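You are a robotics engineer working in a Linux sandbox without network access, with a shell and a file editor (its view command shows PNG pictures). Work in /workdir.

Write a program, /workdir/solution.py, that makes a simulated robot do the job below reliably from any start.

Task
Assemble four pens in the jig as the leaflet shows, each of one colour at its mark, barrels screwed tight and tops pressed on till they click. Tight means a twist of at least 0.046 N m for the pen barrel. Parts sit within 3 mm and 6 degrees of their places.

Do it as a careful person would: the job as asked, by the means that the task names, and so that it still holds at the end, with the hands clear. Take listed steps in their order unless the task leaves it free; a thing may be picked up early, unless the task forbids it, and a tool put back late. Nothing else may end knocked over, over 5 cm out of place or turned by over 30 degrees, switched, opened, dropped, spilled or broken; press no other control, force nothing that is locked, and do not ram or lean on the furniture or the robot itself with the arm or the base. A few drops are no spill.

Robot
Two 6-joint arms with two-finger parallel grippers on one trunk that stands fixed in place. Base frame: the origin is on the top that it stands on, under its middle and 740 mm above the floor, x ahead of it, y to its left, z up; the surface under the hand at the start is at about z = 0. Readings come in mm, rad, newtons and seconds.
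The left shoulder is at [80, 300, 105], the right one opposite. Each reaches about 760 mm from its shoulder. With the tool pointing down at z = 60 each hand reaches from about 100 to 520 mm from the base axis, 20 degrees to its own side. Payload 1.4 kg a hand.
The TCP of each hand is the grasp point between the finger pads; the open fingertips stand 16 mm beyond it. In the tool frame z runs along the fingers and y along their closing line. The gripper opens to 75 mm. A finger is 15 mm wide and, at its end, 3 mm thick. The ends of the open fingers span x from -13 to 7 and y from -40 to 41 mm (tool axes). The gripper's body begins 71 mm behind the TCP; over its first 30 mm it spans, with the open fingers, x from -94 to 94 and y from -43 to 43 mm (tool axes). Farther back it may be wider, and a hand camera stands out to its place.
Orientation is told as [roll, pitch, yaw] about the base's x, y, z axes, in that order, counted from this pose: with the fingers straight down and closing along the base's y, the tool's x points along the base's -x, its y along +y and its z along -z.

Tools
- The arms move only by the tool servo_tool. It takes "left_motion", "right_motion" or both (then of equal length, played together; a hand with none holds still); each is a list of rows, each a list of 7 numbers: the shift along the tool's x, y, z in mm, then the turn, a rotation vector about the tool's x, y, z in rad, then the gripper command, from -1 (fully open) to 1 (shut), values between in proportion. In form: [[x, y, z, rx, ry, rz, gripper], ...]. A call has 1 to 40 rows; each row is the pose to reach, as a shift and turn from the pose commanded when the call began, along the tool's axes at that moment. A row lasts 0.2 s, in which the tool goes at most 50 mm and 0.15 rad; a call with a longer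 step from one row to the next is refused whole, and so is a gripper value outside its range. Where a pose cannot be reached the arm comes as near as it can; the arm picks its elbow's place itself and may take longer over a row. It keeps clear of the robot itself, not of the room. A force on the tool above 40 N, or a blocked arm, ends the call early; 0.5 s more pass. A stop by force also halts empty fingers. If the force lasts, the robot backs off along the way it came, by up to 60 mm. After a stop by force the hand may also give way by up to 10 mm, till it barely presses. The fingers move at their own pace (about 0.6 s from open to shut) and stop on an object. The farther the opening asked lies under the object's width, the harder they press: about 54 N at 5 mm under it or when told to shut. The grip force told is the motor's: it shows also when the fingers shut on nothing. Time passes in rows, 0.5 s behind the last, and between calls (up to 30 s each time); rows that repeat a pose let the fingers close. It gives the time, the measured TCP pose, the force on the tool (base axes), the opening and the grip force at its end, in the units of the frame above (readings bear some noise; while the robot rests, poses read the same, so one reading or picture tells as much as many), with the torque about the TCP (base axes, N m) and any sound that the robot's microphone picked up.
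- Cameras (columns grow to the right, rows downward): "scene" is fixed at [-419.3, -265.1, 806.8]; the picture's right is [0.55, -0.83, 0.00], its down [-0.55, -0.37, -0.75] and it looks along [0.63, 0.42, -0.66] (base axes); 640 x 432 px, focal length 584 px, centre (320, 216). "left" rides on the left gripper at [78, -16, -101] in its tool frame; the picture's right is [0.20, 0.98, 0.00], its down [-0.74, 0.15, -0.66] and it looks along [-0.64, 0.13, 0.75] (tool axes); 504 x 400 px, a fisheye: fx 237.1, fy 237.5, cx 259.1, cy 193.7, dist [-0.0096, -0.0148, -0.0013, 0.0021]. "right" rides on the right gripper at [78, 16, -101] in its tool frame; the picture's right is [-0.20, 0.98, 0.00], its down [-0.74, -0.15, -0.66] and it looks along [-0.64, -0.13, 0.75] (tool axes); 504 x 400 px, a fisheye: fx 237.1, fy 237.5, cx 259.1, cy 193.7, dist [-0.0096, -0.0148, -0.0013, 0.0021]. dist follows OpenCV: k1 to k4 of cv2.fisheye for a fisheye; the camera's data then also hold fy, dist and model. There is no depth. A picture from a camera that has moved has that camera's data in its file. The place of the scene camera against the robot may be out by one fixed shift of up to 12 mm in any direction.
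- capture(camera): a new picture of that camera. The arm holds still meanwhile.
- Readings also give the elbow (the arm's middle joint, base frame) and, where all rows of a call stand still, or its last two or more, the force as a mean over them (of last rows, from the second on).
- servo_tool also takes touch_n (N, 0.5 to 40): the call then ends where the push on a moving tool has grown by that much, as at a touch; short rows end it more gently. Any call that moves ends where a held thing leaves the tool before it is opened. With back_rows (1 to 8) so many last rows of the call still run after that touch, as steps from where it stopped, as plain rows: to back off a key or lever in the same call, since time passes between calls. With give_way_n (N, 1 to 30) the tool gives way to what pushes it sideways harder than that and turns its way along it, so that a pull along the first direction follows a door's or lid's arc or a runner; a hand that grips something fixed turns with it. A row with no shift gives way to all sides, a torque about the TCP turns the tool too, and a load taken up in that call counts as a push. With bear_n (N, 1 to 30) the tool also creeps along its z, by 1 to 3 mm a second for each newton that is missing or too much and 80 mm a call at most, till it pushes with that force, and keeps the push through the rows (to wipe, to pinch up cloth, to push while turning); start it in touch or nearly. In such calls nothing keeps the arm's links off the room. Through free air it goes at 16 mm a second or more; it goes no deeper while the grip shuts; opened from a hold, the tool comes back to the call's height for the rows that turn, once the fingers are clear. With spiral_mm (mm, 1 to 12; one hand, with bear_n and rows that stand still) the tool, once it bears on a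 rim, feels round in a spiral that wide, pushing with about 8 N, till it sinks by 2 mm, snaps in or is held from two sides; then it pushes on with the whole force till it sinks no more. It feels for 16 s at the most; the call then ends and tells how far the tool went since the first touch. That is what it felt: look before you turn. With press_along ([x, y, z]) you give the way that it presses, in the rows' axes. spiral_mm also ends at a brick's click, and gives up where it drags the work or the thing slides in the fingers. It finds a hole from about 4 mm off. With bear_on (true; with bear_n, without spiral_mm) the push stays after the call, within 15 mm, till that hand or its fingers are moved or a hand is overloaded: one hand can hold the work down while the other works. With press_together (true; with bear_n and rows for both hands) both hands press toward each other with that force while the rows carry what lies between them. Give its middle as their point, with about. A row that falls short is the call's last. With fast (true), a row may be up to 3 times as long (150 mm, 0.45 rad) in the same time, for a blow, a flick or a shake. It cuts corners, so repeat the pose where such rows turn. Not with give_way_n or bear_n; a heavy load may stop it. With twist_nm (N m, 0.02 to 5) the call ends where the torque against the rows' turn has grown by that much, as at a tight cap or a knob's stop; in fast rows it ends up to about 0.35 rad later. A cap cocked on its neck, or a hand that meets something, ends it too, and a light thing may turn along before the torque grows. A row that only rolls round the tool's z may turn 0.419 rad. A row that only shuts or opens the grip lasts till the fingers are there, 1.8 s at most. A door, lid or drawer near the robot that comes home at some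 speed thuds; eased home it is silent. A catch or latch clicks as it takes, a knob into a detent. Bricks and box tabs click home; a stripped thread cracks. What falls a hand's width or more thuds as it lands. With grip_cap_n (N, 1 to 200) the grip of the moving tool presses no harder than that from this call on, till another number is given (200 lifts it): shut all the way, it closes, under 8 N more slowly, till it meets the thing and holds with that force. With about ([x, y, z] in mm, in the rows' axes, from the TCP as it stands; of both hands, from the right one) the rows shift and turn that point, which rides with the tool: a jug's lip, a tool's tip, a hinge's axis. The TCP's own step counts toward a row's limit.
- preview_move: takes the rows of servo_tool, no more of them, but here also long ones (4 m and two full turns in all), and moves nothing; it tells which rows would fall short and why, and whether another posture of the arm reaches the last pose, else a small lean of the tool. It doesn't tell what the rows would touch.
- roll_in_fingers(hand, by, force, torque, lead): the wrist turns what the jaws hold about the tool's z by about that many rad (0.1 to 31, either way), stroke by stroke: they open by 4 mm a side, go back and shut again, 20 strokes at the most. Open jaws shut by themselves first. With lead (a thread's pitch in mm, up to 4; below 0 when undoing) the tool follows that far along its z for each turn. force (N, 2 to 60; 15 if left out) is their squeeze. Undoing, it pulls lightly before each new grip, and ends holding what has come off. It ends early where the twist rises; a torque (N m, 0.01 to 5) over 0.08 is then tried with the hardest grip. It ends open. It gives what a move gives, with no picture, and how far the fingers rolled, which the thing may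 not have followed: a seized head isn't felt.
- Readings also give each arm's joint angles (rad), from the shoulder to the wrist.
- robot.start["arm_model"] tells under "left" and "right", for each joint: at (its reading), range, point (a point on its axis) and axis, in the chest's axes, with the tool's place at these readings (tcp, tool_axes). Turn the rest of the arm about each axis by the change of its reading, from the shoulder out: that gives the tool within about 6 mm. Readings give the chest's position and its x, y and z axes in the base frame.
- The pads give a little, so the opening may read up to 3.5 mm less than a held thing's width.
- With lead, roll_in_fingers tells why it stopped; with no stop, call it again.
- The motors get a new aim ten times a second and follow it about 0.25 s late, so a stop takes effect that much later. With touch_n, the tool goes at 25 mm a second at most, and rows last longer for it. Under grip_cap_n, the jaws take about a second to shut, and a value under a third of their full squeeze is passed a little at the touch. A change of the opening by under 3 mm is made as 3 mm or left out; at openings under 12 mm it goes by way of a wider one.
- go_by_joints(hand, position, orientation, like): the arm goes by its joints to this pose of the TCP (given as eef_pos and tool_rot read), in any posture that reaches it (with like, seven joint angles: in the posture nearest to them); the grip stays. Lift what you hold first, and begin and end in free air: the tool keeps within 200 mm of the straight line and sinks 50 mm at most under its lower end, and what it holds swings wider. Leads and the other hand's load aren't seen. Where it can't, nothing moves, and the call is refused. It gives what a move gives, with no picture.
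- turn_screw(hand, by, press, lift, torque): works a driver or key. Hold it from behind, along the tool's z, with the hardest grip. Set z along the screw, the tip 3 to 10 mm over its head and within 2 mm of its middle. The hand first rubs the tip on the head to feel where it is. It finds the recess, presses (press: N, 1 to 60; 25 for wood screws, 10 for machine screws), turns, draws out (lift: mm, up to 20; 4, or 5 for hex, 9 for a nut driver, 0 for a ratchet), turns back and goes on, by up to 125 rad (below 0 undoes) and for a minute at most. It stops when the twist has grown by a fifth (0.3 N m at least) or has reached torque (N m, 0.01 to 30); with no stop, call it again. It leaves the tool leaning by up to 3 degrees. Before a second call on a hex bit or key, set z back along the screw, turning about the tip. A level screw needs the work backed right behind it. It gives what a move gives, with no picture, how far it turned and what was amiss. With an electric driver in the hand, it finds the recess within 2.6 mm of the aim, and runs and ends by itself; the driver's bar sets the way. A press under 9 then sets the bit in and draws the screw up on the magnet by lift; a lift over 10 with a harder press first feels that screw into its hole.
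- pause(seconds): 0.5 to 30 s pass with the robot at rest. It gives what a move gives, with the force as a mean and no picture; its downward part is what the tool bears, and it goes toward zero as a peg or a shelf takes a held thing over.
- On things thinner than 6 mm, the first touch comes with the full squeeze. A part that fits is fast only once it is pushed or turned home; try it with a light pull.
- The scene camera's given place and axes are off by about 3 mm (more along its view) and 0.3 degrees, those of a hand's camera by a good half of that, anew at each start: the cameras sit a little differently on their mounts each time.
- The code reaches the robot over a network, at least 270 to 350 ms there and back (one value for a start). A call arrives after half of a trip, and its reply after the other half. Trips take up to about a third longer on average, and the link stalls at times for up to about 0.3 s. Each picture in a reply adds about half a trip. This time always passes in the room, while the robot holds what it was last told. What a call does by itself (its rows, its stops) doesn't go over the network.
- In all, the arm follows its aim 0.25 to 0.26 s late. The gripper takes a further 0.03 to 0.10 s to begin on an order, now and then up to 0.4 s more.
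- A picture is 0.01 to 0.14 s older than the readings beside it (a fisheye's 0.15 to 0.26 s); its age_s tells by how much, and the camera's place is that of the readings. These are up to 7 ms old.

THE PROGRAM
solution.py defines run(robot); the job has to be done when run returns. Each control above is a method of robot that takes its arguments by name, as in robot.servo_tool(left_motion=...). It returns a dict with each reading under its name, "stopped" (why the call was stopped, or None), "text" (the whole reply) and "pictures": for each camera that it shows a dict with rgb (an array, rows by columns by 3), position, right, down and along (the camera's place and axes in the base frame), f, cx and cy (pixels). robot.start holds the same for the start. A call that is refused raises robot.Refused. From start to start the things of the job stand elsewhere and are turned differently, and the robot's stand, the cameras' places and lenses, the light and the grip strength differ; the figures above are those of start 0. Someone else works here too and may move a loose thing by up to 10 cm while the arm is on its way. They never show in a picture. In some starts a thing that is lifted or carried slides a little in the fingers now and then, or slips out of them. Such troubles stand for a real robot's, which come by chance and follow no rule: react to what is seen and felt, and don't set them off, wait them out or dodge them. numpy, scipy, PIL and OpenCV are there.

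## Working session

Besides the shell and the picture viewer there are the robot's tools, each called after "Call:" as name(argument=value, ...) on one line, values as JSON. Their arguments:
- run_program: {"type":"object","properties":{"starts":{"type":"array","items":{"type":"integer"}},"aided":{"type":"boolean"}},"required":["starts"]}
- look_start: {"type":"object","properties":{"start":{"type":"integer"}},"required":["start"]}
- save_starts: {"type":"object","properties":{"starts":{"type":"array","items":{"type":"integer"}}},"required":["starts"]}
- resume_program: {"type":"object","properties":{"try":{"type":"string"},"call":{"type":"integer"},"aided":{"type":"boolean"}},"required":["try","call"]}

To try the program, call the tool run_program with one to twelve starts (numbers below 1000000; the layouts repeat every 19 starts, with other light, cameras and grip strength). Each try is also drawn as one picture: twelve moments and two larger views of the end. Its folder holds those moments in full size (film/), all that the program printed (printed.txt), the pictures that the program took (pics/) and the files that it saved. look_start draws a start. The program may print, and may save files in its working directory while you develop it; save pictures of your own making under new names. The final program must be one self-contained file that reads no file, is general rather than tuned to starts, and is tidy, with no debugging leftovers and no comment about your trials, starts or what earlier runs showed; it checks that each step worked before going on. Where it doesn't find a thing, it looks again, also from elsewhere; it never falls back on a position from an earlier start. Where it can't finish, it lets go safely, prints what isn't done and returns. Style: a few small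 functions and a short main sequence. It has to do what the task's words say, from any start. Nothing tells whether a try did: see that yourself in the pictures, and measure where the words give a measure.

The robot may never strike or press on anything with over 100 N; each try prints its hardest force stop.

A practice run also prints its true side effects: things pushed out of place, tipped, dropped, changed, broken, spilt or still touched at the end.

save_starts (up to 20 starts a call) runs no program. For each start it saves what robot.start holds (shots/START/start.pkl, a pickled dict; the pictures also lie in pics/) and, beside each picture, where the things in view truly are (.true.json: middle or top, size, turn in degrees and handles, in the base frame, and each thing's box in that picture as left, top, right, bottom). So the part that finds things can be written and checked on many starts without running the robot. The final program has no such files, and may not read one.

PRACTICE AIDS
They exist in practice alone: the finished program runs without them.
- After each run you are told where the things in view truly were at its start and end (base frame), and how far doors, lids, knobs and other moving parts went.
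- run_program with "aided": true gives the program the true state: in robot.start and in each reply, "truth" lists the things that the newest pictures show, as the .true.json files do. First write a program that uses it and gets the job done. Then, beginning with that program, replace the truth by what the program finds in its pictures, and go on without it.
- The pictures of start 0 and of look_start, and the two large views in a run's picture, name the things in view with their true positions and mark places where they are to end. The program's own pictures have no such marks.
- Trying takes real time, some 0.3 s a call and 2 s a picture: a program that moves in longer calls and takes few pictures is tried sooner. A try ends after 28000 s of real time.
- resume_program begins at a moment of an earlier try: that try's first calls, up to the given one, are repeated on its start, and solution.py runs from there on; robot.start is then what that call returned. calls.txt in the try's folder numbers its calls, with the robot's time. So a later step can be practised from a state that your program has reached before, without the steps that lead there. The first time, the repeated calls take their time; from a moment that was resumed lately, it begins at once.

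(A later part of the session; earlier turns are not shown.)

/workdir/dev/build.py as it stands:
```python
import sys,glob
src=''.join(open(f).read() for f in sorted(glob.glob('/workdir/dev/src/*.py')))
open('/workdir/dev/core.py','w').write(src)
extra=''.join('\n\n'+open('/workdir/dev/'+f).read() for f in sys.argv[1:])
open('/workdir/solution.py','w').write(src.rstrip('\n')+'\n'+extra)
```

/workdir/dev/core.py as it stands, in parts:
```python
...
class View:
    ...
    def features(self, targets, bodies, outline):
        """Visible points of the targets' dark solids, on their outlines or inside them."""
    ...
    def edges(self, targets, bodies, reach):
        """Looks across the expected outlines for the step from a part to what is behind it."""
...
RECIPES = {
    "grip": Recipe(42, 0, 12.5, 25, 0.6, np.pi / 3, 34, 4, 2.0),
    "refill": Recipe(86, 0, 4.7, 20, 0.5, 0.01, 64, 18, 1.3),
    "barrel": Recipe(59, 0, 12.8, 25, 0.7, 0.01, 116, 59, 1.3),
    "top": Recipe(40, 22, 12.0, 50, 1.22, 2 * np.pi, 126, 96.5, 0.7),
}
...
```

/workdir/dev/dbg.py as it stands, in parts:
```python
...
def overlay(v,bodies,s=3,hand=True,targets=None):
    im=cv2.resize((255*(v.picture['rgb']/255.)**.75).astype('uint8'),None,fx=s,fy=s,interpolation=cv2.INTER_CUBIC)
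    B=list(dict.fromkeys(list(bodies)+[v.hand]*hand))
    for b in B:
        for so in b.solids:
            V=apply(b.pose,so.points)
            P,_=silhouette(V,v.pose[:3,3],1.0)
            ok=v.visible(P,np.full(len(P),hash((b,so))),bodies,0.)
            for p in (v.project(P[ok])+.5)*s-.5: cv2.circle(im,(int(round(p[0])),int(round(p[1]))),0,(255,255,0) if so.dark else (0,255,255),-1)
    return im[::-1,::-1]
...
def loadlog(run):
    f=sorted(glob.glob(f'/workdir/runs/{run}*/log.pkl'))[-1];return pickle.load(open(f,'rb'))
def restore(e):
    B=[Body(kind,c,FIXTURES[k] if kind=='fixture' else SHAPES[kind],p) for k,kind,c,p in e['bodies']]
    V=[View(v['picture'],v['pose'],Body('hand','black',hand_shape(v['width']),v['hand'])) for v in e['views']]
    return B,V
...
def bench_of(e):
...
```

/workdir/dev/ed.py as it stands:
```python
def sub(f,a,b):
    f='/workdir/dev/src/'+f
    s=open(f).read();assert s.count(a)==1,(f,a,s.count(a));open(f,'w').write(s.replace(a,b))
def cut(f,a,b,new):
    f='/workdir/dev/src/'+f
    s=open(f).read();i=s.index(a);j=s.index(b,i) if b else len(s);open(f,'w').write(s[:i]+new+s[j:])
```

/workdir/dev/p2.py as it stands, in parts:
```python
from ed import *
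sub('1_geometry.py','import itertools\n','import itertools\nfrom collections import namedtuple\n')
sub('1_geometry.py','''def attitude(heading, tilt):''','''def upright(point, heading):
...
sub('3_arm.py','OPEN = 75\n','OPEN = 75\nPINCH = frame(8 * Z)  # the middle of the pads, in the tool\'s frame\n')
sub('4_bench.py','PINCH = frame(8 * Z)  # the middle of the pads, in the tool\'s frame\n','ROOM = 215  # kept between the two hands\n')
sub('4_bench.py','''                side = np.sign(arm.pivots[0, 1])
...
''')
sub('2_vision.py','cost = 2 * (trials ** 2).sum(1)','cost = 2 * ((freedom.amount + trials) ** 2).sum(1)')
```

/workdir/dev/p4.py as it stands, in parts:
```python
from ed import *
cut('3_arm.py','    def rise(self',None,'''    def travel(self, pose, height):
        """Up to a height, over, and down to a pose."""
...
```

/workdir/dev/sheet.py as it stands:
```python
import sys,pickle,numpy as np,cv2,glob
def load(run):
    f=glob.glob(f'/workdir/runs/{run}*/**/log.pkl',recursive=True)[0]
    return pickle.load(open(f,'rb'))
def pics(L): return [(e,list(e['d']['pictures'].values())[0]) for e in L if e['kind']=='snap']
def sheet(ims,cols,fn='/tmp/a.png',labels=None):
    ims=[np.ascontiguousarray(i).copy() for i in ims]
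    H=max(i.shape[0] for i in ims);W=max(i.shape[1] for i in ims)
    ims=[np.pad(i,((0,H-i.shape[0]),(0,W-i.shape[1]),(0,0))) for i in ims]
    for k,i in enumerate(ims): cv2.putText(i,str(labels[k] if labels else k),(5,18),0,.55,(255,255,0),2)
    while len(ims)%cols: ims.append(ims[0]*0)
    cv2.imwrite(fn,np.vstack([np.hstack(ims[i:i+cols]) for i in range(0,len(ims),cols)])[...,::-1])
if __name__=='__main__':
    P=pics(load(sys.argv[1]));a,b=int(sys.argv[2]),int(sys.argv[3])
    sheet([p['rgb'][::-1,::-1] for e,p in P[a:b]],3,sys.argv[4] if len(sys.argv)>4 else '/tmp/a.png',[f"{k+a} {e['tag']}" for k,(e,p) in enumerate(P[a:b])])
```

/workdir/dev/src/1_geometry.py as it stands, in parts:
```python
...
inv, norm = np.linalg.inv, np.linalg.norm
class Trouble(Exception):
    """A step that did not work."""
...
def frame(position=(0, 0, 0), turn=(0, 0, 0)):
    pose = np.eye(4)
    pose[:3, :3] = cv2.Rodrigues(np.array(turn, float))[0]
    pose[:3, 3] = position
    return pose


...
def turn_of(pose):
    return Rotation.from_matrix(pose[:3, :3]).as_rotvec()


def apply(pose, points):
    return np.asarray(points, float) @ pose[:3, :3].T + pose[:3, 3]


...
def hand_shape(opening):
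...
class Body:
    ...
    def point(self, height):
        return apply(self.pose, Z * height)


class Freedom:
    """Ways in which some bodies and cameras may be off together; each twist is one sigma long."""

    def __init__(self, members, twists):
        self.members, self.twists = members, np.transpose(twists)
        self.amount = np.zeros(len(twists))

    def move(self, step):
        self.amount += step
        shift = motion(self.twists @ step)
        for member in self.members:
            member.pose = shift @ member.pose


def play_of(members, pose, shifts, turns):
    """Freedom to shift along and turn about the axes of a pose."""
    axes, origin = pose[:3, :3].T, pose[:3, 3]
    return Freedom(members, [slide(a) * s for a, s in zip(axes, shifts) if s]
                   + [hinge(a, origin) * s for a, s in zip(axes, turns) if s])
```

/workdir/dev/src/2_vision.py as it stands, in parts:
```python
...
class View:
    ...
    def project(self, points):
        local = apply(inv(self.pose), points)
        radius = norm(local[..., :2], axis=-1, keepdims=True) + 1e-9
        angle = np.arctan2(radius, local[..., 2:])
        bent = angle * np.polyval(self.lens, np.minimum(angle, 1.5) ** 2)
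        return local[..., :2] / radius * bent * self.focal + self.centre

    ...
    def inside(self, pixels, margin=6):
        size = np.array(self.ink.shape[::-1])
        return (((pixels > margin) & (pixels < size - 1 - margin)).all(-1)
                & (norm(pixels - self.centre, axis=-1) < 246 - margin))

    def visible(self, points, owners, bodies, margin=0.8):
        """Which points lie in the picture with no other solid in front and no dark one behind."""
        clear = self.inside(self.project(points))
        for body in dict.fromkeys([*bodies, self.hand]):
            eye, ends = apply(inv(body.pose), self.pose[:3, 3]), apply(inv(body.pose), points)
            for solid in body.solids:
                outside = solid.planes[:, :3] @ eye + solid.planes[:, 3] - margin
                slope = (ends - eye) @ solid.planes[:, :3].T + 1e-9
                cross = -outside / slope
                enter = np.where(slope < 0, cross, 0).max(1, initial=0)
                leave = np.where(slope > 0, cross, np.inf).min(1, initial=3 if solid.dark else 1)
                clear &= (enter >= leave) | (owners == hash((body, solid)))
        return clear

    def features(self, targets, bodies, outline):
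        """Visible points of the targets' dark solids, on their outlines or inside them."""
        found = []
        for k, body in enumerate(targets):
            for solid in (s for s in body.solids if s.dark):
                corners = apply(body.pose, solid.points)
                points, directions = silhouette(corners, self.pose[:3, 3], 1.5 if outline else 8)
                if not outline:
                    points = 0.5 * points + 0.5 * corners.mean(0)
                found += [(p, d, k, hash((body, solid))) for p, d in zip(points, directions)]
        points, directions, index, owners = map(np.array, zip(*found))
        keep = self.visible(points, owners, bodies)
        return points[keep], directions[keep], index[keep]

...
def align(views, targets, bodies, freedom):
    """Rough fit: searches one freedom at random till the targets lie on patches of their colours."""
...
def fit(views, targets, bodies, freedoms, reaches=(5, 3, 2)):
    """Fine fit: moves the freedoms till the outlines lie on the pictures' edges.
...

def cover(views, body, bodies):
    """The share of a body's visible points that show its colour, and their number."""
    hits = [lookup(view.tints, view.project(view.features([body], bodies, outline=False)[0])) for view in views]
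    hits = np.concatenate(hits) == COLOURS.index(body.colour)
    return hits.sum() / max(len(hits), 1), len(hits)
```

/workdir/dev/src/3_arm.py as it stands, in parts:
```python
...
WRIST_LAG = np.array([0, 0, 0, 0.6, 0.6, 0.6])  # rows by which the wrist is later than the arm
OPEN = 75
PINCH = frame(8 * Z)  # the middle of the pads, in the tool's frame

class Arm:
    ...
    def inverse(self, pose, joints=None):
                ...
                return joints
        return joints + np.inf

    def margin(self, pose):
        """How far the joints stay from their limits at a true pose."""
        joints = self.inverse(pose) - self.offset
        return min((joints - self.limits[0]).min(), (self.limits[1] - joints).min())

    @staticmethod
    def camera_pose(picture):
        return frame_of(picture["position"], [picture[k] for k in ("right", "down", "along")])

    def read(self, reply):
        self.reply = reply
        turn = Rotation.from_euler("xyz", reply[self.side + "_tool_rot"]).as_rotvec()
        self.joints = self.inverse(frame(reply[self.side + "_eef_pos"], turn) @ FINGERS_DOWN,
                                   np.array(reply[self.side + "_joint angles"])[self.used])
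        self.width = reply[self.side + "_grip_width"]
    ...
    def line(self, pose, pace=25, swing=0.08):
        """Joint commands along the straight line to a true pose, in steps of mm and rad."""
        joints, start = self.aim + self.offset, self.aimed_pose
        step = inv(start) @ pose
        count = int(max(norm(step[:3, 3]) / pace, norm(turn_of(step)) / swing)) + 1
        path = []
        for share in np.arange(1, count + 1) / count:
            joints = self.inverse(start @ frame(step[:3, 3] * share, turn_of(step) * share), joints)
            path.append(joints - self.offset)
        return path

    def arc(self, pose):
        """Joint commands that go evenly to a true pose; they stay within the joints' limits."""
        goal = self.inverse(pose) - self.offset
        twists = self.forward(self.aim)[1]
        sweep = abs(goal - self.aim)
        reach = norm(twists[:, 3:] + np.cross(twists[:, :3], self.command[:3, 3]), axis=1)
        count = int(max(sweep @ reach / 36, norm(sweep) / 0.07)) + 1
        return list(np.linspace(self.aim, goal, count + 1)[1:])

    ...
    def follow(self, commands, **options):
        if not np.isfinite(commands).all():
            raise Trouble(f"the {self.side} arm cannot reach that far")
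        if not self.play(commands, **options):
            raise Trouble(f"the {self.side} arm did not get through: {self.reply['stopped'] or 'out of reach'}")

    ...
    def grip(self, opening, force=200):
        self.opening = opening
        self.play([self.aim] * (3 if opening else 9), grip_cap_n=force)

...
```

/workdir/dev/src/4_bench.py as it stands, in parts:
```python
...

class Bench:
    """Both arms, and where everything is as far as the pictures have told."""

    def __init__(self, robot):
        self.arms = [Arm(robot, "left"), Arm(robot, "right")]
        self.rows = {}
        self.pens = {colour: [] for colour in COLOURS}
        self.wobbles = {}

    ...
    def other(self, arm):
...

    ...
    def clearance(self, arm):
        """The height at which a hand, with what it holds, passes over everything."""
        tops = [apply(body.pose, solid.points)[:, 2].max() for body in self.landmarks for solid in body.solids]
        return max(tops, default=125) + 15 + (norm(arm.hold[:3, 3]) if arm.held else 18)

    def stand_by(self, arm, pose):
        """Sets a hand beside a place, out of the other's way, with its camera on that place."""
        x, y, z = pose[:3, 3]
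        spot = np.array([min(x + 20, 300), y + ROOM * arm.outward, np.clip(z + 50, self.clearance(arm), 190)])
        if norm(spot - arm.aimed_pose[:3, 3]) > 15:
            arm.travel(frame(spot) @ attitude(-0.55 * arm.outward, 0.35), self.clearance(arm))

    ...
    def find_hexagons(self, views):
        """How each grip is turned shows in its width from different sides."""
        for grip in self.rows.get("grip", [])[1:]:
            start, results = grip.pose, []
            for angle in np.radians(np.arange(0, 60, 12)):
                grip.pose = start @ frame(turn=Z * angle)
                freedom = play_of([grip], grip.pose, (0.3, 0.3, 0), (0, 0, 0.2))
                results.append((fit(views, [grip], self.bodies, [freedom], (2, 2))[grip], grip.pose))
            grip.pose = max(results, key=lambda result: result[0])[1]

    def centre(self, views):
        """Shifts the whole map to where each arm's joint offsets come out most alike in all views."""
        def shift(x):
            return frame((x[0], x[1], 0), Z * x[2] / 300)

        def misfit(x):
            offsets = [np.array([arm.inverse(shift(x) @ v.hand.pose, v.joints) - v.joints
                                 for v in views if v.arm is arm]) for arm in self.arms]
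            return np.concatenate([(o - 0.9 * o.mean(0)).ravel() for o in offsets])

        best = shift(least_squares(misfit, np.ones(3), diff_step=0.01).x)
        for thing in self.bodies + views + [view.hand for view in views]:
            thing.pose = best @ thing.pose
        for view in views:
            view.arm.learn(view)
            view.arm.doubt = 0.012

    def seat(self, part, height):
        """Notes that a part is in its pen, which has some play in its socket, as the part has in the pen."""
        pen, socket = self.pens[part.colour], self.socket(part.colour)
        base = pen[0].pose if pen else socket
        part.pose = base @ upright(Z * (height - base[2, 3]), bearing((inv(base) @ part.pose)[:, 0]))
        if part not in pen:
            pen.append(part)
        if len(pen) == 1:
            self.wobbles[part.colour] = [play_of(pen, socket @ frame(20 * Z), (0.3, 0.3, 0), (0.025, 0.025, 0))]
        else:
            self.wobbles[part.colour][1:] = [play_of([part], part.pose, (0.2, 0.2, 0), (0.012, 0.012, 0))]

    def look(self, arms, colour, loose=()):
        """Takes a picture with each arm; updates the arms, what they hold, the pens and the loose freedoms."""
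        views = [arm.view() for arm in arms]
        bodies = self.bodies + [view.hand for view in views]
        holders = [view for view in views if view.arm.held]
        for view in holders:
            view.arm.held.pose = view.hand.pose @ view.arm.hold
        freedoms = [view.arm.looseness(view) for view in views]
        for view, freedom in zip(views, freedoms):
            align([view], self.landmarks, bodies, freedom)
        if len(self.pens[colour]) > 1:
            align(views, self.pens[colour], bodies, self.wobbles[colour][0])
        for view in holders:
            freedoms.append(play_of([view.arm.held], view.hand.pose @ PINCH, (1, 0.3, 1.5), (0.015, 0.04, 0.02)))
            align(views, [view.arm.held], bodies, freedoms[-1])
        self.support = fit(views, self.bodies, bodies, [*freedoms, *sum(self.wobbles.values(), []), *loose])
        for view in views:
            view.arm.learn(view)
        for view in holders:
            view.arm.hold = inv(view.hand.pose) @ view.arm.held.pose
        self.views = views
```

View /tmp/a.png

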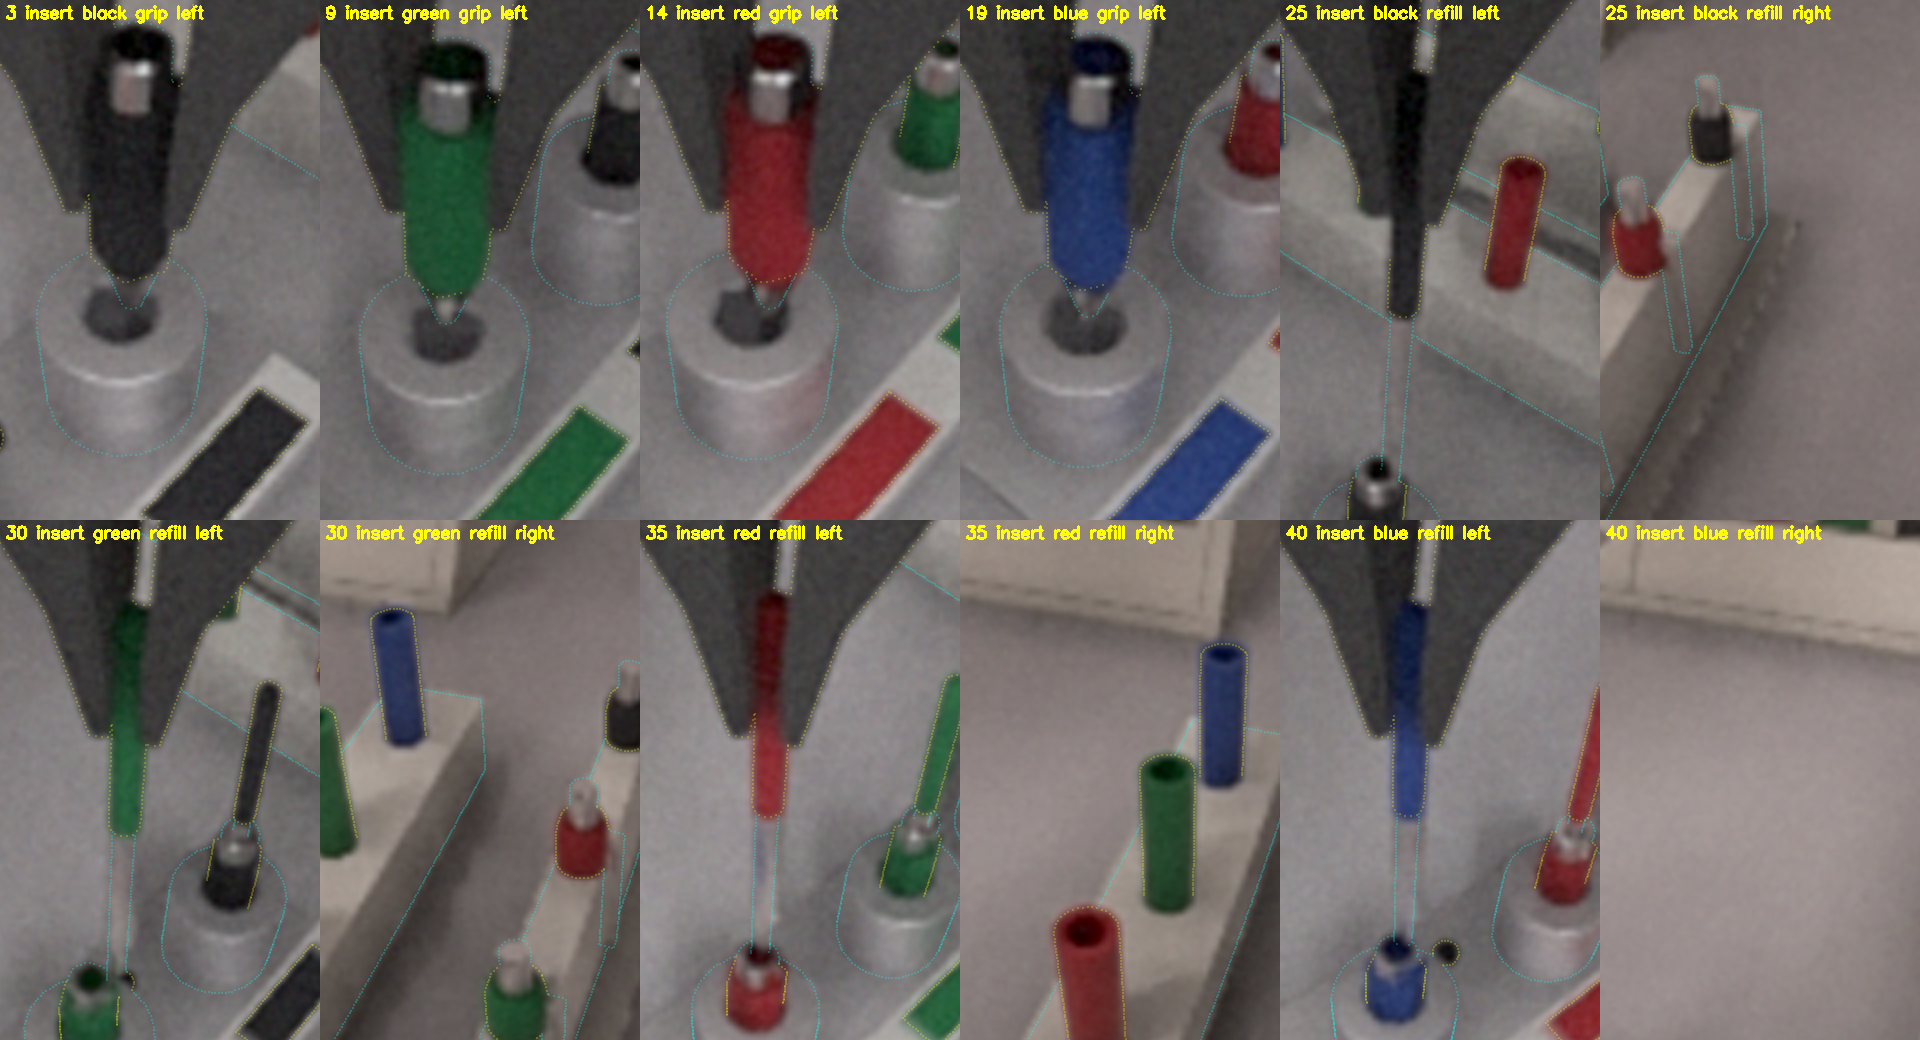

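```bash
cd /workdir/dev; python3 - <<'E'
from ed import *
sub('1_geometry.py','''class Freedom:''','''    def outside(self, other):
        """For each pair of solids, how far the other's lies beyond the best face of this one's."""
        corners = [apply(inv(self.pose) @ other.pose, solid.points) for solid in other.solids]
        return np.array([[(points @ solid.planes[:, :3].T + solid.planes[:, 3]).min(0).max()
                          for points in corners] for solid in self.solids])

    def gap(self, other):
        return np.maximum(self.outside(other), other.outside(self).T).min()


class Freedom:''')
sub('1_geometry.py','''        return apply(self.pose, Z * height)


    def outside''','''        return apply(self.pose, Z * height)

    def outside''')
sub('2_vision.py','''def cover(views''','''def best_start(views, body, bodies, poses, pivot, shifts, turns):
    """Fits a body from each of some poses; the start and the end of the fit that most edges bear out."""
    results = []
    for pose in poses:
        body.pose = pose
        support = fit(views, [body], bodies, [play_of([body], pose @ pivot, shifts, turns)], (3, 2))[body]
        results.append((support + 2 * (not results), pose, body.pose))
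    return max(results, key=lambda result: result[0])[1:]


def cover(views''')
cut('3_arm.py','    def margin(self','    @staticmethod','''    def margin(self, pose):
        """How far, at a true pose, the joints stay from their limits and the camera from the arm's foot."""
        joints = self.inverse(pose) - self.offset
        foot = norm(((pose @ self.mount)[:3, 3] - self.pivots[0])[:2]) - 90
        return min((joints - self.limits[0]).min(), (self.limits[1] - joints).min(), joints[2] - STRETCHED, foot / 150)

    def reach(self, pose, joints=None):
        """The joint command for a true pose."""
        joints = self.inverse(pose, joints)
        if not np.isfinite(joints).all():
            raise Trouble(f"the {self.side} arm cannot reach that far")
        return joints - self.offset

''')
sub('3_arm.py','OPEN = 75\n','STRETCHED = 0.7  # the elbow\'s angle at which the arm is as good as straight\nOPEN = 75\n')
cut('3_arm.py','        joints, start = self.aim + self.offset','    def arc(','''        start, path = self.aimed_pose, [self.aim]
        step = inv(start) @ pose
        count = int(max(norm(step[:3, 3]) / pace, norm(turn_of(step)) / swing)) + 1
        for share in np.arange(1, count + 1) / count:
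            path.append(self.reach(start @ frame(step[:3, 3] * share, turn_of(step) * share), path[-1] + self.offset))
        return path[1:]

''')
sub('3_arm.py','goal = self.inverse(pose) - self.offset','goal = self.reach(pose)')
sub('3_arm.py','''        if not np.isfinite(commands).all():
            raise Trouble(f"the {self.side} arm cannot reach that far")
        if not self.play''','''        if not self.play''')
cut('4_bench.py','            start, results = grip.pose, []','    def centre(','''            poses = [grip.pose @ frame(turn=Z * angle) for angle in np.radians(np.arange(0, 60, 12))]
            grip.pose = best_start(views, grip, self.bodies, poses, frame(), (0.3, 0.3, 0), (0, 0, 0.2))[1]

''')
sub('4_bench.py','max(tops, default=125) + 15 +','max(tops, default=120) + 20 +')
sub('4_bench.py','''    def stand_by(''','''    def room(self, pose, opening, part):
        """How near a hand at a pose comes to anything but the part."""
        hand = Body("hand", "black", hand_shape(opening), pose)
        return min(hand.gap(body) for body in self.landmarks if body is not part)

    def stand_by(''')
sub('4_bench.py','''            self.wobbles[part.colour][1:] = [play_of([part], part.pose, (0.2, 0.2, 0), (0.012, 0.012, 0))]''',
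'''            lean = 0.025 if part.kind == "refill" else 0.012
            self.wobbles[part.colour][1:] = [play_of([part], part.pose, (0.2, 0.2, 0), (lean, lean, 0))]''')
sub('4_bench.py','''        if len(self.pens[colour]) > 1:
            align(views, self.pens[colour], bodies, self.wobbles[colour][0])
        for view in holders:
            freedoms.append(play_of([view.arm.held], view.hand.pose @ PINCH, (1, 0.3, 1.5), (0.015, 0.04, 0.02)))
            align(views, [view.arm.held], bodies, freedoms[-1])
''','''        if len(self.pens[colour]) > 1:
            for wobble in self.wobbles[colour]:
                align(views, self.pens[colour], bodies, wobble)
        for view in holders:
            freedoms.append(find_hold(view, bodies))
''')
sub('4_bench.py','''class Bench:''','''def find_hold(view, bodies):
    """Looks for a held part where it may have tipped or slid in the fingers; returns the play that it has there."""
    part, pads = view.arm.held, view.hand.pose @ PINCH
    shifts, turns = (1, 0.3, 1.5), (0.015, 0.04, 0.02)
    freedom = play_of([part], pads, shifts, turns)
    align([view], [part], bodies, freedom)
    poses = [part.pose @ frame(Z * slid) for slid in (0, -2.5, -5, -7.5, -10, -12.5, 2.5)]
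    part.pose = best_start([view], part, bodies, poses, inv(part.pose) @ pads, shifts, turns)[0]
    return freedom


class Bench:''')
E
cat > t17.py <<'E'
from dbg import *
import sys
for run in sys.argv[1:]:
  L=loadlog(run)['log']
  for k,e in enumerate(L):
    if not e['tag'].startswith('insert'): continue
    b=bench_of(e);arm=b.eyes[0];part=arm.held
    if part is None: continue
    rc=RECIPES[part.kind];h0=arm.hold.copy();out=[]
    for d,r in ((0,0),(4,0),(8,0.0),(6,0.08)):
        b=bench_of(e);arm=b.eyes[0];part=arm.held
        arm.hold=PINCH@frame(turn=Y*r)@inv(PINCH)@h0@frame(Z*d);t=time.time()
        b.look(b.eyes,part.colour)
        out.append(f"{apply(inv(h0)@arm.hold,Z*rc.nose)-Z*rc.nose} {b.support[part]:.0f}")
    print(run,k,e['tag'],' '.join(out),'%.1fs'%(time.time()-t),flush=True)
    if part.kind=='barrel' and k>52: break
E
python3 build.py; python3 t17.py 013_start2
```

```text
013_start2 4 insert black grip [ 0.09 -0.33 -0.24] 15 [ 0.42 -0.74 -0.78] 15 [-0.06 -0.15  0.04] 15 [-1.39  1.95  1.02] 14 0.2s
013_start2 5 insert black grip [  0.63  -0.89 -12.53] 17 [ 0.43 -0.69 -3.43] 17 [ 0.73 -1.05 -1.26] 14 [-1.28  1.78 -1.32] 14 0.2s
013_start2 6 insert black grip [-0. -0.  0.] 0 [0. 0. 4.] 0 [-0.    0.01  8.  ] 0 [-1.4   2.61  6.14] 0 0.2s
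013_start2 7 insert black grip [ 0.1  -0.09 -0.17] 15 [ 0.31  0.03 -8.76] 17 [-0.05  0.09  0.11] 15 [-1.41  2.57 -6.59] 15 0.2s
013_start2 8 insert black grip [  0.32  -0.24 -12.65] 20 [-0.7   1.26 -9.57] 19 [ 0.11 -0.25 -4.18] 17 [-2.61  3.97 -7.52] 18 0.2s
013_start2 9 insert black grip [ 0.88 -1.19 -3.77] 19 [ 1.17 -1.6  -7.12] 18 [ 0.75 -1.01 -3.49] 18 [-1.5   2.37 -6.47] 17 0.2s
013_start2 10 insert black grip [-0.03  0.31  0.05] 0 [-0.03  0.32  4.05] 0 [-0.05  0.56  8.1 ] 1 [-1.43  2.71  6.28] 1 0.2s
013_start2 13 insert green grip [ 1.44 -1.47 -7.14] 20 [ 0.99 -0.99 -6.06] 18 [ 0.91 -0.93 -4.46] 16 [-0.26  0.6  -3.4 ] 14 0.3s
013_start2 14 insert green grip [ 1.48 -1.67 -6.99] 19 [ 1.05 -1.14 -5.85] 17 [ 1.04 -1.14 -4.31] 17 [-0.76  1.16 -1.3 ] 13 0.2s
013_start2 15 insert green grip [-0.  0.  0.] 0 [ 0. -0.  4.] 0 [ 0. -0.  8.] 0 [-1.41  2.78  6.19] 0 0.2s
013_start2 18 insert red grip [ 2.88 -3.42 -7.4 ] 15 [ 1.67 -1.9  -4.41] 15 [ 1.2  -1.36 -3.38] 13 [-2.01  2.68  4.74] 9 0.3s
013_start2 19 insert red grip [ 1.47 -1.64 -3.68] 16 [ 1.09 -1.19 -2.59] 15 [ 1.31 -1.45 -3.37] 16 [-1.07  1.58  1.26] 12 0.3s
013_start2 20 insert red grip [-0.  0. -0.] 0 [0. 0. 4.] 0 [ 0. -0.  8.] 0 [-1.45  2.52  6.06] 0 0.2s
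013_start2 24 insert blue grip [ 0.24 -0.33 -7.34] 14 [ 0.41 -0.49 -8.28] 15 [ 0.79 -1.   -3.44] 13 [-1.68  2.82 -6.42] 12 0.2s
013_start2 25 insert blue grip [-0.15  0.14 -2.47] 13 [-0.01  0.02 -5.99] 13 [-0.19  0.15 -1.97] 13 [-1.91  2.55  0.77] 12 0.2s
013_start2 26 insert blue grip [-0. -0.  0.] 0 [-0. -0.  4.] 0 [-0. -0.  8.] 0 [-1.44  2.49  6.15] 0 0.2s
013_start2 29 insert black refill [-0.13  0.04 -5.09] 48 [-0.06  0.05 -8.59] 46 [-0.09  0.08 -4.59] 47 [-1.65  0.95 -4.25] 45 0.8s
013_start2 30 insert black refill [ -0.4    0.39 -12.53] 37 [-0.31  0.38 -8.52] 37 [-0.28  0.36 -4.52] 37 [-1.81  1.26 -4.2 ] 36 0.6s
013_start2 31 insert black refill [-0.41  0.1  -7.55] 61 [-0.4   0.1  -6.05] 61 [-0.4   0.1  -4.55] 61 [-1.9   0.93 -4.22] 59 0.7s
013_start2 34 insert green refill [-0.39 -0.16 -9.97] 57 [-0.39 -0.15 -8.47] 57 [-0.33 -0.15 -4.47] 56 [-2.04  0.75 -4.07] 55 1.0s
013_start2 35 insert green refill [ -0.03  -0.15 -12.48] 58 [-0.01 -0.13 -8.48] 56 [-0.12 -0.06 -4.49] 57 [-1.75  0.79 -4.12] 56 0.8s
013_start2 36 insert green refill [ -0.21  -0.07 -10.02] 55 [-0.2  -0.07 -8.52] 55 [-0.15 -0.1  -4.52] 54 [-1.86  0.87 -1.69] 51 0.8s
013_start2 39 insert red refill [-0.31 -0.24 -7.47] 60 [-0.26 -0.32 -8.46] 61 [-0.3  -0.23 -4.47] 60 [-1.58  0.45 -6.53] 61 0.7s
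013_start2 40 insert red refill [ 0.2  -0.3  -7.48] 61 [ 0.19 -0.3  -5.98] 61 [ 0.18 -0.27 -4.48] 60 [-1.06  0.41 -4.07] 58 0.9s
013_start2 41 insert red refill [ -0.22  -0.13 -10.01] 56 [-0.21 -0.13 -8.51] 56 [-0.13 -0.17 -4.51] 56 [-2.13  0.88 -1.59] 51 0.7s
013_start2 44 insert blue refill [-0.38 -0.16 -7.5 ] 59 [-0.37 -0.15 -6.  ] 59 [-0.36 -0.1  -4.5 ] 57 [-1.66  0.52 -6.55] 57 1.1s
013_start2 45 insert blue refill [-0.24 -0.08 -7.5 ] 59 [-0.09 -0.15 -8.49] 58 [-0.23 -0.03 -4.5 ] 57 [-1.57  0.61 -6.57] 57 0.8s
013_start2 46 insert blue refill [-0.71  0.14 -7.53] 56 [-0.69  0.14 -6.03] 56 [-0.68  0.14 -4.53] 56 [-1.44  0.56 -0.37] 47 0.8s
013_start2 49 insert blue barrel [ -0.02  -0.02 -12.36] 87 [-0.01 -0.04 -8.37] 87 [-0.12 -0.11 -4.36] 85 [-0.17 -0.17 -6.33] 87 0.9s
013_start2 50 insert blue barrel [ -0.01  -0.14 -12.48] 102 [-0.05 -0.17 -8.48] 101 [-0.11 -0.16 -3.96] 99 [-0.14 -0.26 -4.33] 99 0.8s
013_start2 51 insert blue barrel [ -0.03  -0.18 -12.56] 108 [-0.01 -0.15 -8.55] 108 [-0.08 -0.15 -4.19] 107 [-0.13 -0.26 -4.47] 107 0.9s
013_start2 52 insert blue barrel [ -0.02   0.02 -12.52] 114 [ 0.03 -0.01 -4.38] 112 [-0.07 -0.04 -4.07] 111 [-0.12 -0.13 -4.34] 112 0.8s
013_start2 53 insert blue barrel [ -0.01  -0.05 -12.54] 105 [-0.03 -0.09 -8.54] 104 [ 0.02  0.   -4.52] 100 [-0.07 -0.15 -6.52] 103 0.9s
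```

```bash
cd /workdir/dev; cat > t18.py <<'E'
from dbg import *
L=loadlog('013_start2')['log']
for k in (13,35,51):
    e=L[k];B,V=restore(e);v=V[0]
    part=[b for b in B if str(b)==e['tag'][7:]][0];p0=part.pose.copy();pads=v.hand.pose@PINCH
    for s in (2.5,0,-2.5,-5,-7.5,-10,-12.5):
        part.pose=p0@frame(Z*s)
        n=len(v.features([part],B,True)[0])
        sup=fit([v],[part],B,[play_of([part],pads,(1, 0.3, 1.5), (0.015, 0.04, 0.02))],(3,2))[part]
        i,loc,px,o=v.edges([part],B,2)
        print(k,s,n,round(sup,1),(inv(p0)@part.pose)[:3,3],np.histogram(loc[:,2]+s,np.arange(-10,101,10))[0])
E
python3 t18.py
```

```text
13 2.5 13 10.5 [-0.54  0.68  1.5 ] [0 0 4 8 1 0 0 0 0 0 0]
13 0 17 11.9 [ 0.18 -0.16 -0.27] [0 0 8 6 1 0 0 0 0 0 0]
13 -2.5 19 13.6 [ 0.3  -0.25 -2.74] [ 0  0 11  7  0  0  0  0  0  0  0]
13 -5 22 16.6 [ 0.4  -0.29 -5.32] [ 0  0 14  7  0  0  0  0  0  0  0]
13 -7.5 26 18.9 [ 1.23 -1.23 -6.98] [ 0  4 12  6  0  0  0  0  0  0  0]
13 -10 28 18.7 [  0.93  -0.77 -10.01] [ 0  4 12  7  0  0  0  0  0  0  0]
13 -12.5 33 18.4 [  1.1   -0.88 -12.46] [ 0  6 12  6  0  0  0  0  0  0  0]
35 2.5 20 18.8 [-0.19  0.04  2.53] [ 0  0  0  0  0  0  4 13  3  0  0]
35 0 22 21.5 [-0.24 -0.01  0.04] [ 0  0  0  0  0  0  7 13  3  0  0]
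35 -2.5 26 24.7 [-0.22 -0.03 -2.47] [ 0  0  0  0  0  0 10 14  2  0  0]
35 -5 30 28.5 [-0.14 -0.1  -4.96] [ 0  0  0  0  0  0 14 13  3  0  0]
35 -7.5 32 27.5 [-0.16 -0.08 -7.46] [ 0  0  0  0  0  0 13 13  3  0  0]
35 -10 36 27.7 [-0.17 -0.04 -9.97] [ 0  0  0  0  0  1 12 14  2  0  0]
35 -12.5 40 28.5 [ -0.14  -0.11 -12.46] [ 0  0  0  0  0  0 14 13  3  0  0]
51 2.5 56 40.4 [0.61 0.34 2.45] [ 0  2 14 14 12  7  0  0  0  0  0]
51 0 59 43.3 [ 0.71  0.45 -0.05] [ 0  6 14 12 14  6  0  0  0  0  0]
51 -2.5 62 50.1 [ 0.35  0.09 -4.22] [ 0 10 12 14 14  8  0  3  0  0  0]
51 -5 66 50.7 [ 0.68  0.27 -4.5 ] [ 0 12 14 14 12  6  0  3  0  0  0]
51 -7.5 69 50.3 [ 0.88  0.4  -7.57] [ 2 14 14 12 14  6  0  0  0  0  0]
51 -10 72 52.1 [  1.1    0.49 -10.08] [ 6 14 12 14 14  5  0  0  0  0  0]
51 -12.5 76 53.4 [  1.24   0.62 -12.56] [ 9 12 14 14 12  7  0  0  0  0  0]
```

```bash
cd /workdir/runs; grep -E "look .*hold" 013_start2/printed.txt | sed -E 's/ +look ([0-9]+).*hold (\[[^]]*\]).*foot ([0-9.]+) TRUE.*, ([0-9-]+), \[([0-9.-]+),.*/\1 \2 est \3 true \5 tilt \4/' | head -32
```

```text
4 [ 0.33 -0.1  -0.11] est 40.1 true 41.0 tilt 1
5 [-0.22 -0.02 -0.8 ] est 38.8 true 39.0 tilt 2
6 [-0.22 -0.02 -0.8 ] est 6.4 true 7.0 tilt 1
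7 [ 0.48  0.21 -0.71] est 50.3 true 51.0 tilt 1
8 [ 0.74  0.28 -1.04] est 33.4 true 32.0 tilt 1
9 [ 0.88  0.28 -0.98] est 36.5 true 35.0 tilt 0
10 [ 1.    0.32 -1.04] est 5.4 true 4.0 tilt 1
13 [ 0.11 -0.13 -0.46] est 48.8 true 47.0 tilt 1
14 [ 0.13 -0.13  0.1 ] est 40.5 true 39.0 tilt 1
15 [ 0.13 -0.13  0.1 ] est 4.6 true 4.0 tilt 0
18 [-0.48  0.08  0.62] est 47.3 true 47.0 tilt 0
19 [-0.67  0.14  0.4 ] est 39.0 true 38.0 tilt 1
20 [-0.67  0.14  0.4 ] est 4.5 true 4.0 tilt 1
24 [0.34 0.15 0.58] est 46.4 true 47.0 tilt 1
25 [ 0.42  0.22 -0.01] est 38.2 true 39.0 tilt 1
26 [ 0.42  0.22 -0.01] est 3.2 true 4.0 tilt 1
29 [-0.67 -0.18  1.07] est 73.3 true 74.0 tilt 1
30 [-0.77 -0.16  1.16] est 67.1 true 68.0 tilt 1
31 [-0.76 -0.07  1.15] est 16.6 true 18.0 tilt 0
34 [-0.16 -0.17 -0.28] est 69.7 true 70.0 tilt 1
35 [-0.09 -0.15 -0.34] est 68.7 true 69.0 tilt 1
36 [-0.28 -0.11 -0.36] est 17.3 true 18.0 tilt 0
39 [ 0.39 -0.14  1.1 ] est 71.6 true 72.0 tilt 1
40 [ 0.51 -0.12  1.03] est 67.8 true 68.0 tilt 0
41 [ 0.37 -0.03  1.11] est 17.4 true 18.0 tilt 0
44 [ 0.46 -0.14  0.31] est 74.1 true 74.0 tilt 1
45 [ 0.46 -0.15  0.28] est 69.4 true 69.0 tilt 1
46 [ 0.3  -0.08  0.38] est 18.1 true 18.0 tilt 0
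49 [ 0.02  0.14 -1.86] est 124.3 true 118.0 tilt 3
50 [ 0.28  0.15 -2.08] est 121.2 true 116.0 tilt 0
51 [ 0.1   0.13 -1.92] est 122.5 true 117.0 tilt 1
52 [ 0.22  0.15 -2.02] est 127.4 true 122.0 tilt 1
```

```bash
cd /workdir/dev; python3 - <<'E'
from ed import *
cut('2_vision.py','    def visible(','    def features(','''    def visible(self, points, owners, bodies):
        """Which points of their (body, solid) owners show, with nothing in front and nothing dark behind."""
        clear = self.inside(self.project(points))
        for body in dict.fromkeys([*bodies, self.hand]):
            eye, ends = apply(inv(body.pose), self.pose[:3, 3]), apply(inv(body.pose), points)
            own = owners[:, 0] == id(body)
            for solid in body.solids:
                margin = np.where(own & (not solid.dark), -0.3, 0.8)[:, None]
                outside = solid.planes[:, :3] @ eye + solid.planes[:, 3] - margin
                slope = (ends - eye) @ solid.planes[:, :3].T + 1e-9
                cross = -outside / slope
                enter = np.where(slope < 0, cross, 0).max(1, initial=0)
                leave = np.where(slope > 0, cross, np.inf).min(1, initial=3 if solid.dark else 1)
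                clear &= (enter >= leave) | (own & (owners[:, 1] == id(solid)))
        return clear

''')
sub('2_vision.py','(p, d, k, hash((body, solid)))','(p, d, k, (id(body), id(solid)))')
cut('2_vision.py','def best_start(','def cover(','')
cut('4_bench.py','            poses = [grip.pose @ frame(turn','    def centre(','''            start, results = grip.pose, []
            for angle in np.radians(np.arange(0, 60, 12)):
                grip.pose = start @ frame(turn=Z * angle)
                freedom = play_of([grip], grip.pose, (0.3, 0.3, 0), (0, 0, 0.2))
                results.append((fit(views, [grip], self.bodies, [freedom], (2, 2))[grip], grip.pose))
            grip.pose = max(results, key=lambda result: result[0])[1]

''')
cut('4_bench.py','def find_hold(','class Bench:','''def find_hold(view, bodies):
    """Looks for a held part where it may have tipped or slid in the fingers; returns the play that it has there."""
    part = view.arm.held
    freedom = play_of([part], view.hand.pose @ PINCH, (1, 0.3, 1), (0.015, 0.04, 0.02))
    align([view], [part], bodies, freedom)
    fit([view], [part], bodies, [play_of([part], part.pose, (0, 0, 3), ())], (16, 8))
    return freedom


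''')
E
sed -i 's/ok=v.visible(P,np.full(len(P),hash((b,so))),bodies,0.)/ok=v.visible(P,np.tile([id(b),id(so)],(len(P),1)),bodies)/' dbg.py
python3 build.py; python3 t17.py 013_start2 013_start1
```

```text
013_start2 4 insert black grip [-0.12  0.19  0.36] 20 [-0.38  0.52  0.77] 20 [-0.93  1.29  1.79] 18 [-2.37  3.51  3.07] 18 0.1s
013_start2 5 insert black grip [-0.17  0.29 -1.78] 19 [-0.44  0.68 -0.53] 18 [-0.6   0.85  1.03] 17 [-1.99  3.03  2.01] 16 0.1s
013_start2 6 insert black grip [ 0.01 -0.02  0.95] 1 [-0.15  0.32  1.87] 1 [-0.1   0.22  1.59] 1 [-1.74  3.46  1.86] 1 0.1s
013_start2 7 insert black grip [-0.18  0.47  0.21] 20 [-0.85  1.34  1.28] 20 [-0.67  1.11  0.99] 20 [-1.44  2.27  1.57] 21 0.1s
013_start2 8 insert black grip [ 1.26 -1.51 -4.84] 21 [-0.33  0.46 -0.48] 22 [-0.54  0.65  0.19] 21 [-1.51  2.15  0.59] 20 0.1s
013_start2 9 insert black grip [-0.18  0.38 -0.77] 22 [-0.22  0.41 -0.59] 22 [-0.21  0.43 -0.81] 22 [-1.42  2.1  -0.32] 22 0.1s
013_start2 10 insert black grip [-0.01  0.28  0.02] 1 [-0.12  0.7   0.95] 2 [-0.12  0.5   1.58] 1 [-1.75  3.28  0.21] 2 0.1s
013_start2 13 insert green grip [ 0.37 -0.12 -3.16] 18 [ 0.09  0.2  -1.9 ] 17 [ 0.24  0.05 -1.93] 17 [-1.2   2.14 -0.96] 15 0.1s
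013_start2 14 insert green grip [-0.12  0.31 -2.57] 18 [-0.34  0.57 -2.09] 18 [ 0.15  0.09 -2.46] 19 [-2.    2.86  0.53] 14 0.1s
013_start2 15 insert green grip [ 0. -0. -0.] 0 [ 0. -0.  4.] 0 [ 0. -0.  8.] 0 [-1.41  2.78  6.15] 0 0.1s
013_start2 18 insert red grip [ 0.21  0.03 -1.79] 20 [-0.06  0.34 -1.25] 20 [-0.51  0.81 -0.22] 17 [-2.09  2.92  1.7 ] 15 0.1s
013_start2 19 insert red grip [ 0.02  0.16 -0.82] 19 [ 0.03  0.15 -0.84] 19 [-0.54  0.91  0.31] 19 [-1.95  2.74  2.19] 16 0.1s
013_start2 20 insert red grip [ 0.16 -0.31  0.39] 1 [ 0. -0.  4.] 0 [ 0. -0.  8.] 0 [-1.45  2.52  6.06] 0 0.1s
013_start2 24 insert blue grip [-0.46  0.79  0.56] 18 [-0.71  1.1   1.1 ] 18 [ 0.    0.23 -0.36] 18 [-2.34  3.45  3.31] 15 0.1s
013_start2 25 insert blue grip [-0.52  0.53 -0.93] 17 [-1.13  1.27  0.35] 15 [-0.48  0.49 -1.02] 17 [-2.54  3.3   2.07] 14 0.1s
013_start2 26 insert blue grip [-0. -0. -0.] 0 [-0. -0.  4.] 0 [ 0. -0.  8.] 0 [-1.44  2.49  6.15] 0 0.1s
013_start2 29 insert black refill [-0.66  0.25 -0.62] 49 [-0.66  0.25 -0.53] 49 [-0.4   0.09  0.24] 49 [-1.91  0.97  0.04] 49 0.6s
013_start2 30 insert black refill [-0.76  0.55 -0.92] 40 [ 0.05 -0.17  3.67] 39 [ 0.2  -0.17  7.38] 24 [-2.59  1.61 -0.29] 39 0.7s
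013_start2 31 insert black refill [-0.8   0.28 -0.79] 63 [-0.88  0.31 -0.73] 63 [-1.06  0.39 -0.55] 64 [-2.83  1.32  0.16] 62 0.6s
013_start2 34 insert green refill [-0.13 -0.19 -0.82] 64 [-0.17 -0.18 -0.78] 64 [-0.26 -0.14 -0.7 ] 64 [-2.44  1.    0.34] 58 0.8s
013_start2 35 insert green refill [ 0.02 -0.14 -0.45] 63 [-0.01 -0.13 -0.42] 63 [-0.09 -0.09 -0.36] 63 [-1.81  0.84  0.2 ] 60 0.6s
013_start2 36 insert green refill [-0.74  0.26 -0.3 ] 61 [-0.75  0.26 -0.28] 61 [-0.78  0.27 -0.24] 61 [-2.24  1.02  0.19] 59 0.5s
013_start2 39 insert red refill [-0.1  -0.25 -0.51] 66 [-0.16 -0.23 -0.44] 66 [-0.2  -0.21 -0.41] 66 [-2.31  0.86  0.84] 59 0.8s
013_start2 40 insert red refill [ 0.22 -0.27 -0.77] 66 [ 0.21 -0.27 -0.75] 66 [ 0.16 -0.25 -0.71] 67 [-1.72  0.71  0.23] 62 0.5s
013_start2 41 insert red refill [-0.16 -0.15 -0.46] 63 [-0.14 -0.15 -0.48] 63 [-0.34 -0.08 -0.27] 63 [-2.62  1.    0.66] 57 0.5s
013_start2 44 insert blue refill [-0.99  0.31 -0.94] 64 [-1.01  0.31 -0.92] 64 [-0.96  0.3  -0.87] 62 [-1.76  0.68 -0.45] 61 0.6s
013_start2 45 insert blue refill [-0.74  0.31 -0.93] 61 [-0.63  0.26 -0.99] 61 [-0.76  0.31 -0.88] 61 [-1.67  0.72 -0.48] 61 1.0s
013_start2 46 insert blue refill [-0.75  0.27 -0.66] 61 [-0.76  0.27 -0.68] 61 [-0.74  0.23 -0.51] 60 [-1.94  0.75  0.13] 56 0.6s
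013_start2 49 insert blue barrel [-0.04 -0.06 -4.15] 97 [-0.11 -0.11 -3.98] 97 [-0.26 -0.2  -3.64] 94 [-0.98 -0.69 -2.05] 88 0.7s
013_start2 50 insert blue barrel [ 0.05 -0.11 -4.25] 117 [ 0.05 -0.11 -4.24] 117 [-0.01 -0.14 -4.13] 117 [-0.97 -0.79 -2.21] 107 0.7s
013_start2 51 insert blue barrel [ 0.12 -0.08 -4.38] 125 [ 0.12 -0.08 -4.37] 125 [ 0.05 -0.11 -4.27] 125 [-0.8 -0.7 -2.5] 116 0.5s
013_start2 52 insert blue barrel [ 0.   -0.06 -4.32] 130 [-0.   -0.06 -4.31] 130 [-0.07 -0.09 -4.2 ] 129 [-0.63 -0.44 -3.22] 123 0.5s
013_start2 53 insert blue barrel [ 0.07 -0.02 -4.13] 115 [ 0.03 -0.06 -4.03] 115 [-0.19 -0.2  -3.57] 112 [-0.81 -0.66 -2.11] 106 0.7s
013_start1 3 insert black grip [0.22 0.02 0.04] 13 [-0.65  1.17  1.59] 13 [-0.78  1.37  1.97] 12 [-1.46  2.32  2.51] 12 0.1s
013_start1 4 insert black grip [-0.32  0.71  0.19] 12 [-0.42  0.81  0.43] 13 [-0.72  1.16  1.02] 12 [-1.47  2.23  1.48] 11 0.1s
013_start1 5 insert black grip [ 0.01 -0.02  1.15] 1 [-0.09  0.17  2.01] 1 [-0.06  0.11  6.53] 1 [-1.67  2.89  1.57] 1 0.1s
013_start1 9 insert green grip [ 0.22 -0.08 -0.47] 17 [-0.12  0.31  0.35] 17 [-0.13  0.32  0.38] 17 [-1.95  2.89  2.8 ] 15 0.1s
013_start1 10 insert green grip [-0.37  0.37 -1.46] 16 [-0.23  0.19 -1.88] 16 [-0.33  0.32 -1.58] 16 [-1.87  2.5   0.51] 14 0.1s
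013_start1 11 insert green grip [ 0.1  -0.2   0.33] 1 [-0. -0.  4.] 0 [ 0. -0.  8.] 0 [-1.37  2.39  6.15] 0 0.1s
013_start1 14 insert red grip [ 0.49 -0.35 -1.39] 15 [ 0.2  -0.02 -0.65] 15 [-0.12  0.33 -0.01] 15 [-1.81  2.68  2.24] 12 0.1s
013_start1 15 insert red grip [ 0.12 -0.1  -0.93] 17 [-0.38  0.48  0.09] 16 [-0.47  0.59  0.29] 16 [-2.13  2.88  2.46] 14 0.1s
013_start1 16 insert red grip [-0. -0. -0.] 0 [ 0. -0.  4.] 0 [ 0. -0.  8.] 0 [-1.39  2.39  6.02] 0 0.1s
013_start1 19 insert blue grip [ 0.39 -0.47 -0.6 ] 14 [-0.03 -0.01  0.14] 14 [-0.2   0.27  0.51] 14 [-2.08  2.89  3.11] 12 0.1s
013_start1 20 insert blue grip [-0.07  0.08  0.21] 14 [-0.55  0.54  1.03] 13 [-0.63  0.65  1.18] 13 [-2.46  3.23  3.98] 11 0.1s
013_start1 21 insert blue grip [ 0.15 -0.3   0.4 ] 0 [-0. -0.  4.] 0 [-0. -0.  8.] 0 [-1.43  2.45  6.05] 0 0.1s
013_start1 25 insert black refill [-0.64  0.29 -0.49] 56 [-0.55  0.25 -0.56] 56 [-0.64  0.29 -0.49] 56 [-2.16  1.06 -0.1 ] 53 0.6s
013_start1 26 insert black refill [-0.7   0.34 -0.3 ] 55 [-0.69  0.33 -0.3 ] 55 [-0.96  0.48 -0.2 ] 57 [-2.5   1.33  0.21] 55 0.5s
013_start1 27 insert black refill [-0.43  0.08 -0.04] 61 [-0.42  0.08  0.  ] 61 [-0.38  0.06  0.03] 62 [-2.08  0.91  0.63] 59 0.4s
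013_start1 30 insert green refill [ 0.39 -0.35 -0.26] 64 [ 0.38 -0.35 -0.25] 64 [ 0.3  -0.31 -0.15] 64 [-0.94  0.37  0.29] 62 0.6s
013_start1 31 insert green refill [ 0.26 -0.16 -0.48] 63 [ 0.25 -0.16 -0.46] 63 [ 0.2  -0.13 -0.37] 64 [-2.1   1.04  0.77] 60 0.5s
013_start1 32 insert green refill [-0.16  0.   -0.07] 62 [-0.18  0.01 -0.03] 62 [-0.29  0.04  0.18] 61 [-2.2   1.03  0.84] 58 0.5s
013_start1 35 insert red refill [ 0.04 -0.28 -0.77] 59 [-0.01 -0.25 -0.73] 59 [-0.11 -0.21 -0.66] 59 [-1.17  0.31 -0.05] 56 0.9s
013_start1 36 insert red refill [ 0.54 -0.46 -1.  ] 60 [ 0.56 -0.47 -1.05] 60 [ 0.5  -0.45 -0.94] 60 [-1.34  0.5   0.02] 55 0.6s
013_start1 37 insert red refill [ 0.11 -0.21 -0.8 ] 56 [-0.03 -0.16 -0.65] 56 [-0.28 -0.03 -0.21] 54 [-1.47  0.58  0.05] 54 0.5s
013_start1 40 insert blue refill [-0.07 -0.2  -1.48] 61 [-0.13 -0.17 -1.41] 61 [-0.22 -0.14 -1.31] 61 [-2.05  0.71 -0.21] 59 0.7s
013_start1 41 insert blue refill [-0.36  0.01 -1.3 ] 62 [-0.37  0.02 -1.29] 62 [-0.46  0.05 -1.19] 62 [-2.36  0.99 -0.03] 57 0.7s
013_start1 42 insert blue refill [-0.49  0.07 -1.03] 56 [-0.42  0.06 -1.17] 58 [-0.61  0.13 -0.83] 56 [-2.55  1.16  0.82] 49 0.6s
013_start1 47 insert blue barrel [0.05 0.06 1.31] 93 [0.   0.02 1.38] 92 [-0.04 -0.01  1.45] 92 [-1.59 -1.09  3.44] 84 0.7s
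013_start1 48 insert blue barrel [-0.14 -0.06  1.31] 104 [-0.14 -0.06  1.31] 104 [-0.16 -0.07  1.35] 104 [-1.33 -0.86  3.06] 98 0.5s
013_start1 49 insert blue barrel [-0.09 -0.01  1.39] 113 [-0.1  -0.02  1.41] 113 [-0.11 -0.03  1.43] 113 [-1.29 -0.8   3.06] 106 0.6s
013_start1 50 insert blue barrel [-0.05 -0.    1.47] 122 [-0.06 -0.01  1.48] 122 [-0.08 -0.02  1.52] 122 [-1.1  -0.71  3.11] 115 0.5s
013_start1 51 insert blue barrel [-0.03  0.03  1.67] 118 [-0.03  0.02  1.68] 118 [-0.05  0.01  1.7 ] 118 [-1.26 -0.81  3.37] 109 0.6s
013_start1 52 insert blue barrel [-0.03  0.03  1.63] 128 [-0.04  0.02  1.65] 128 [-0.05  0.01  1.67] 127 [-1.14 -0.75  3.25] 120 0.6s
013_start1 53 insert blue barrel [-0.05  0.    1.26] 126 [-0.06 -0.    1.27] 126 [-0.08 -0.01  1.3 ] 126 [-1.28 -0.81  3.  ] 117 0.7s
```

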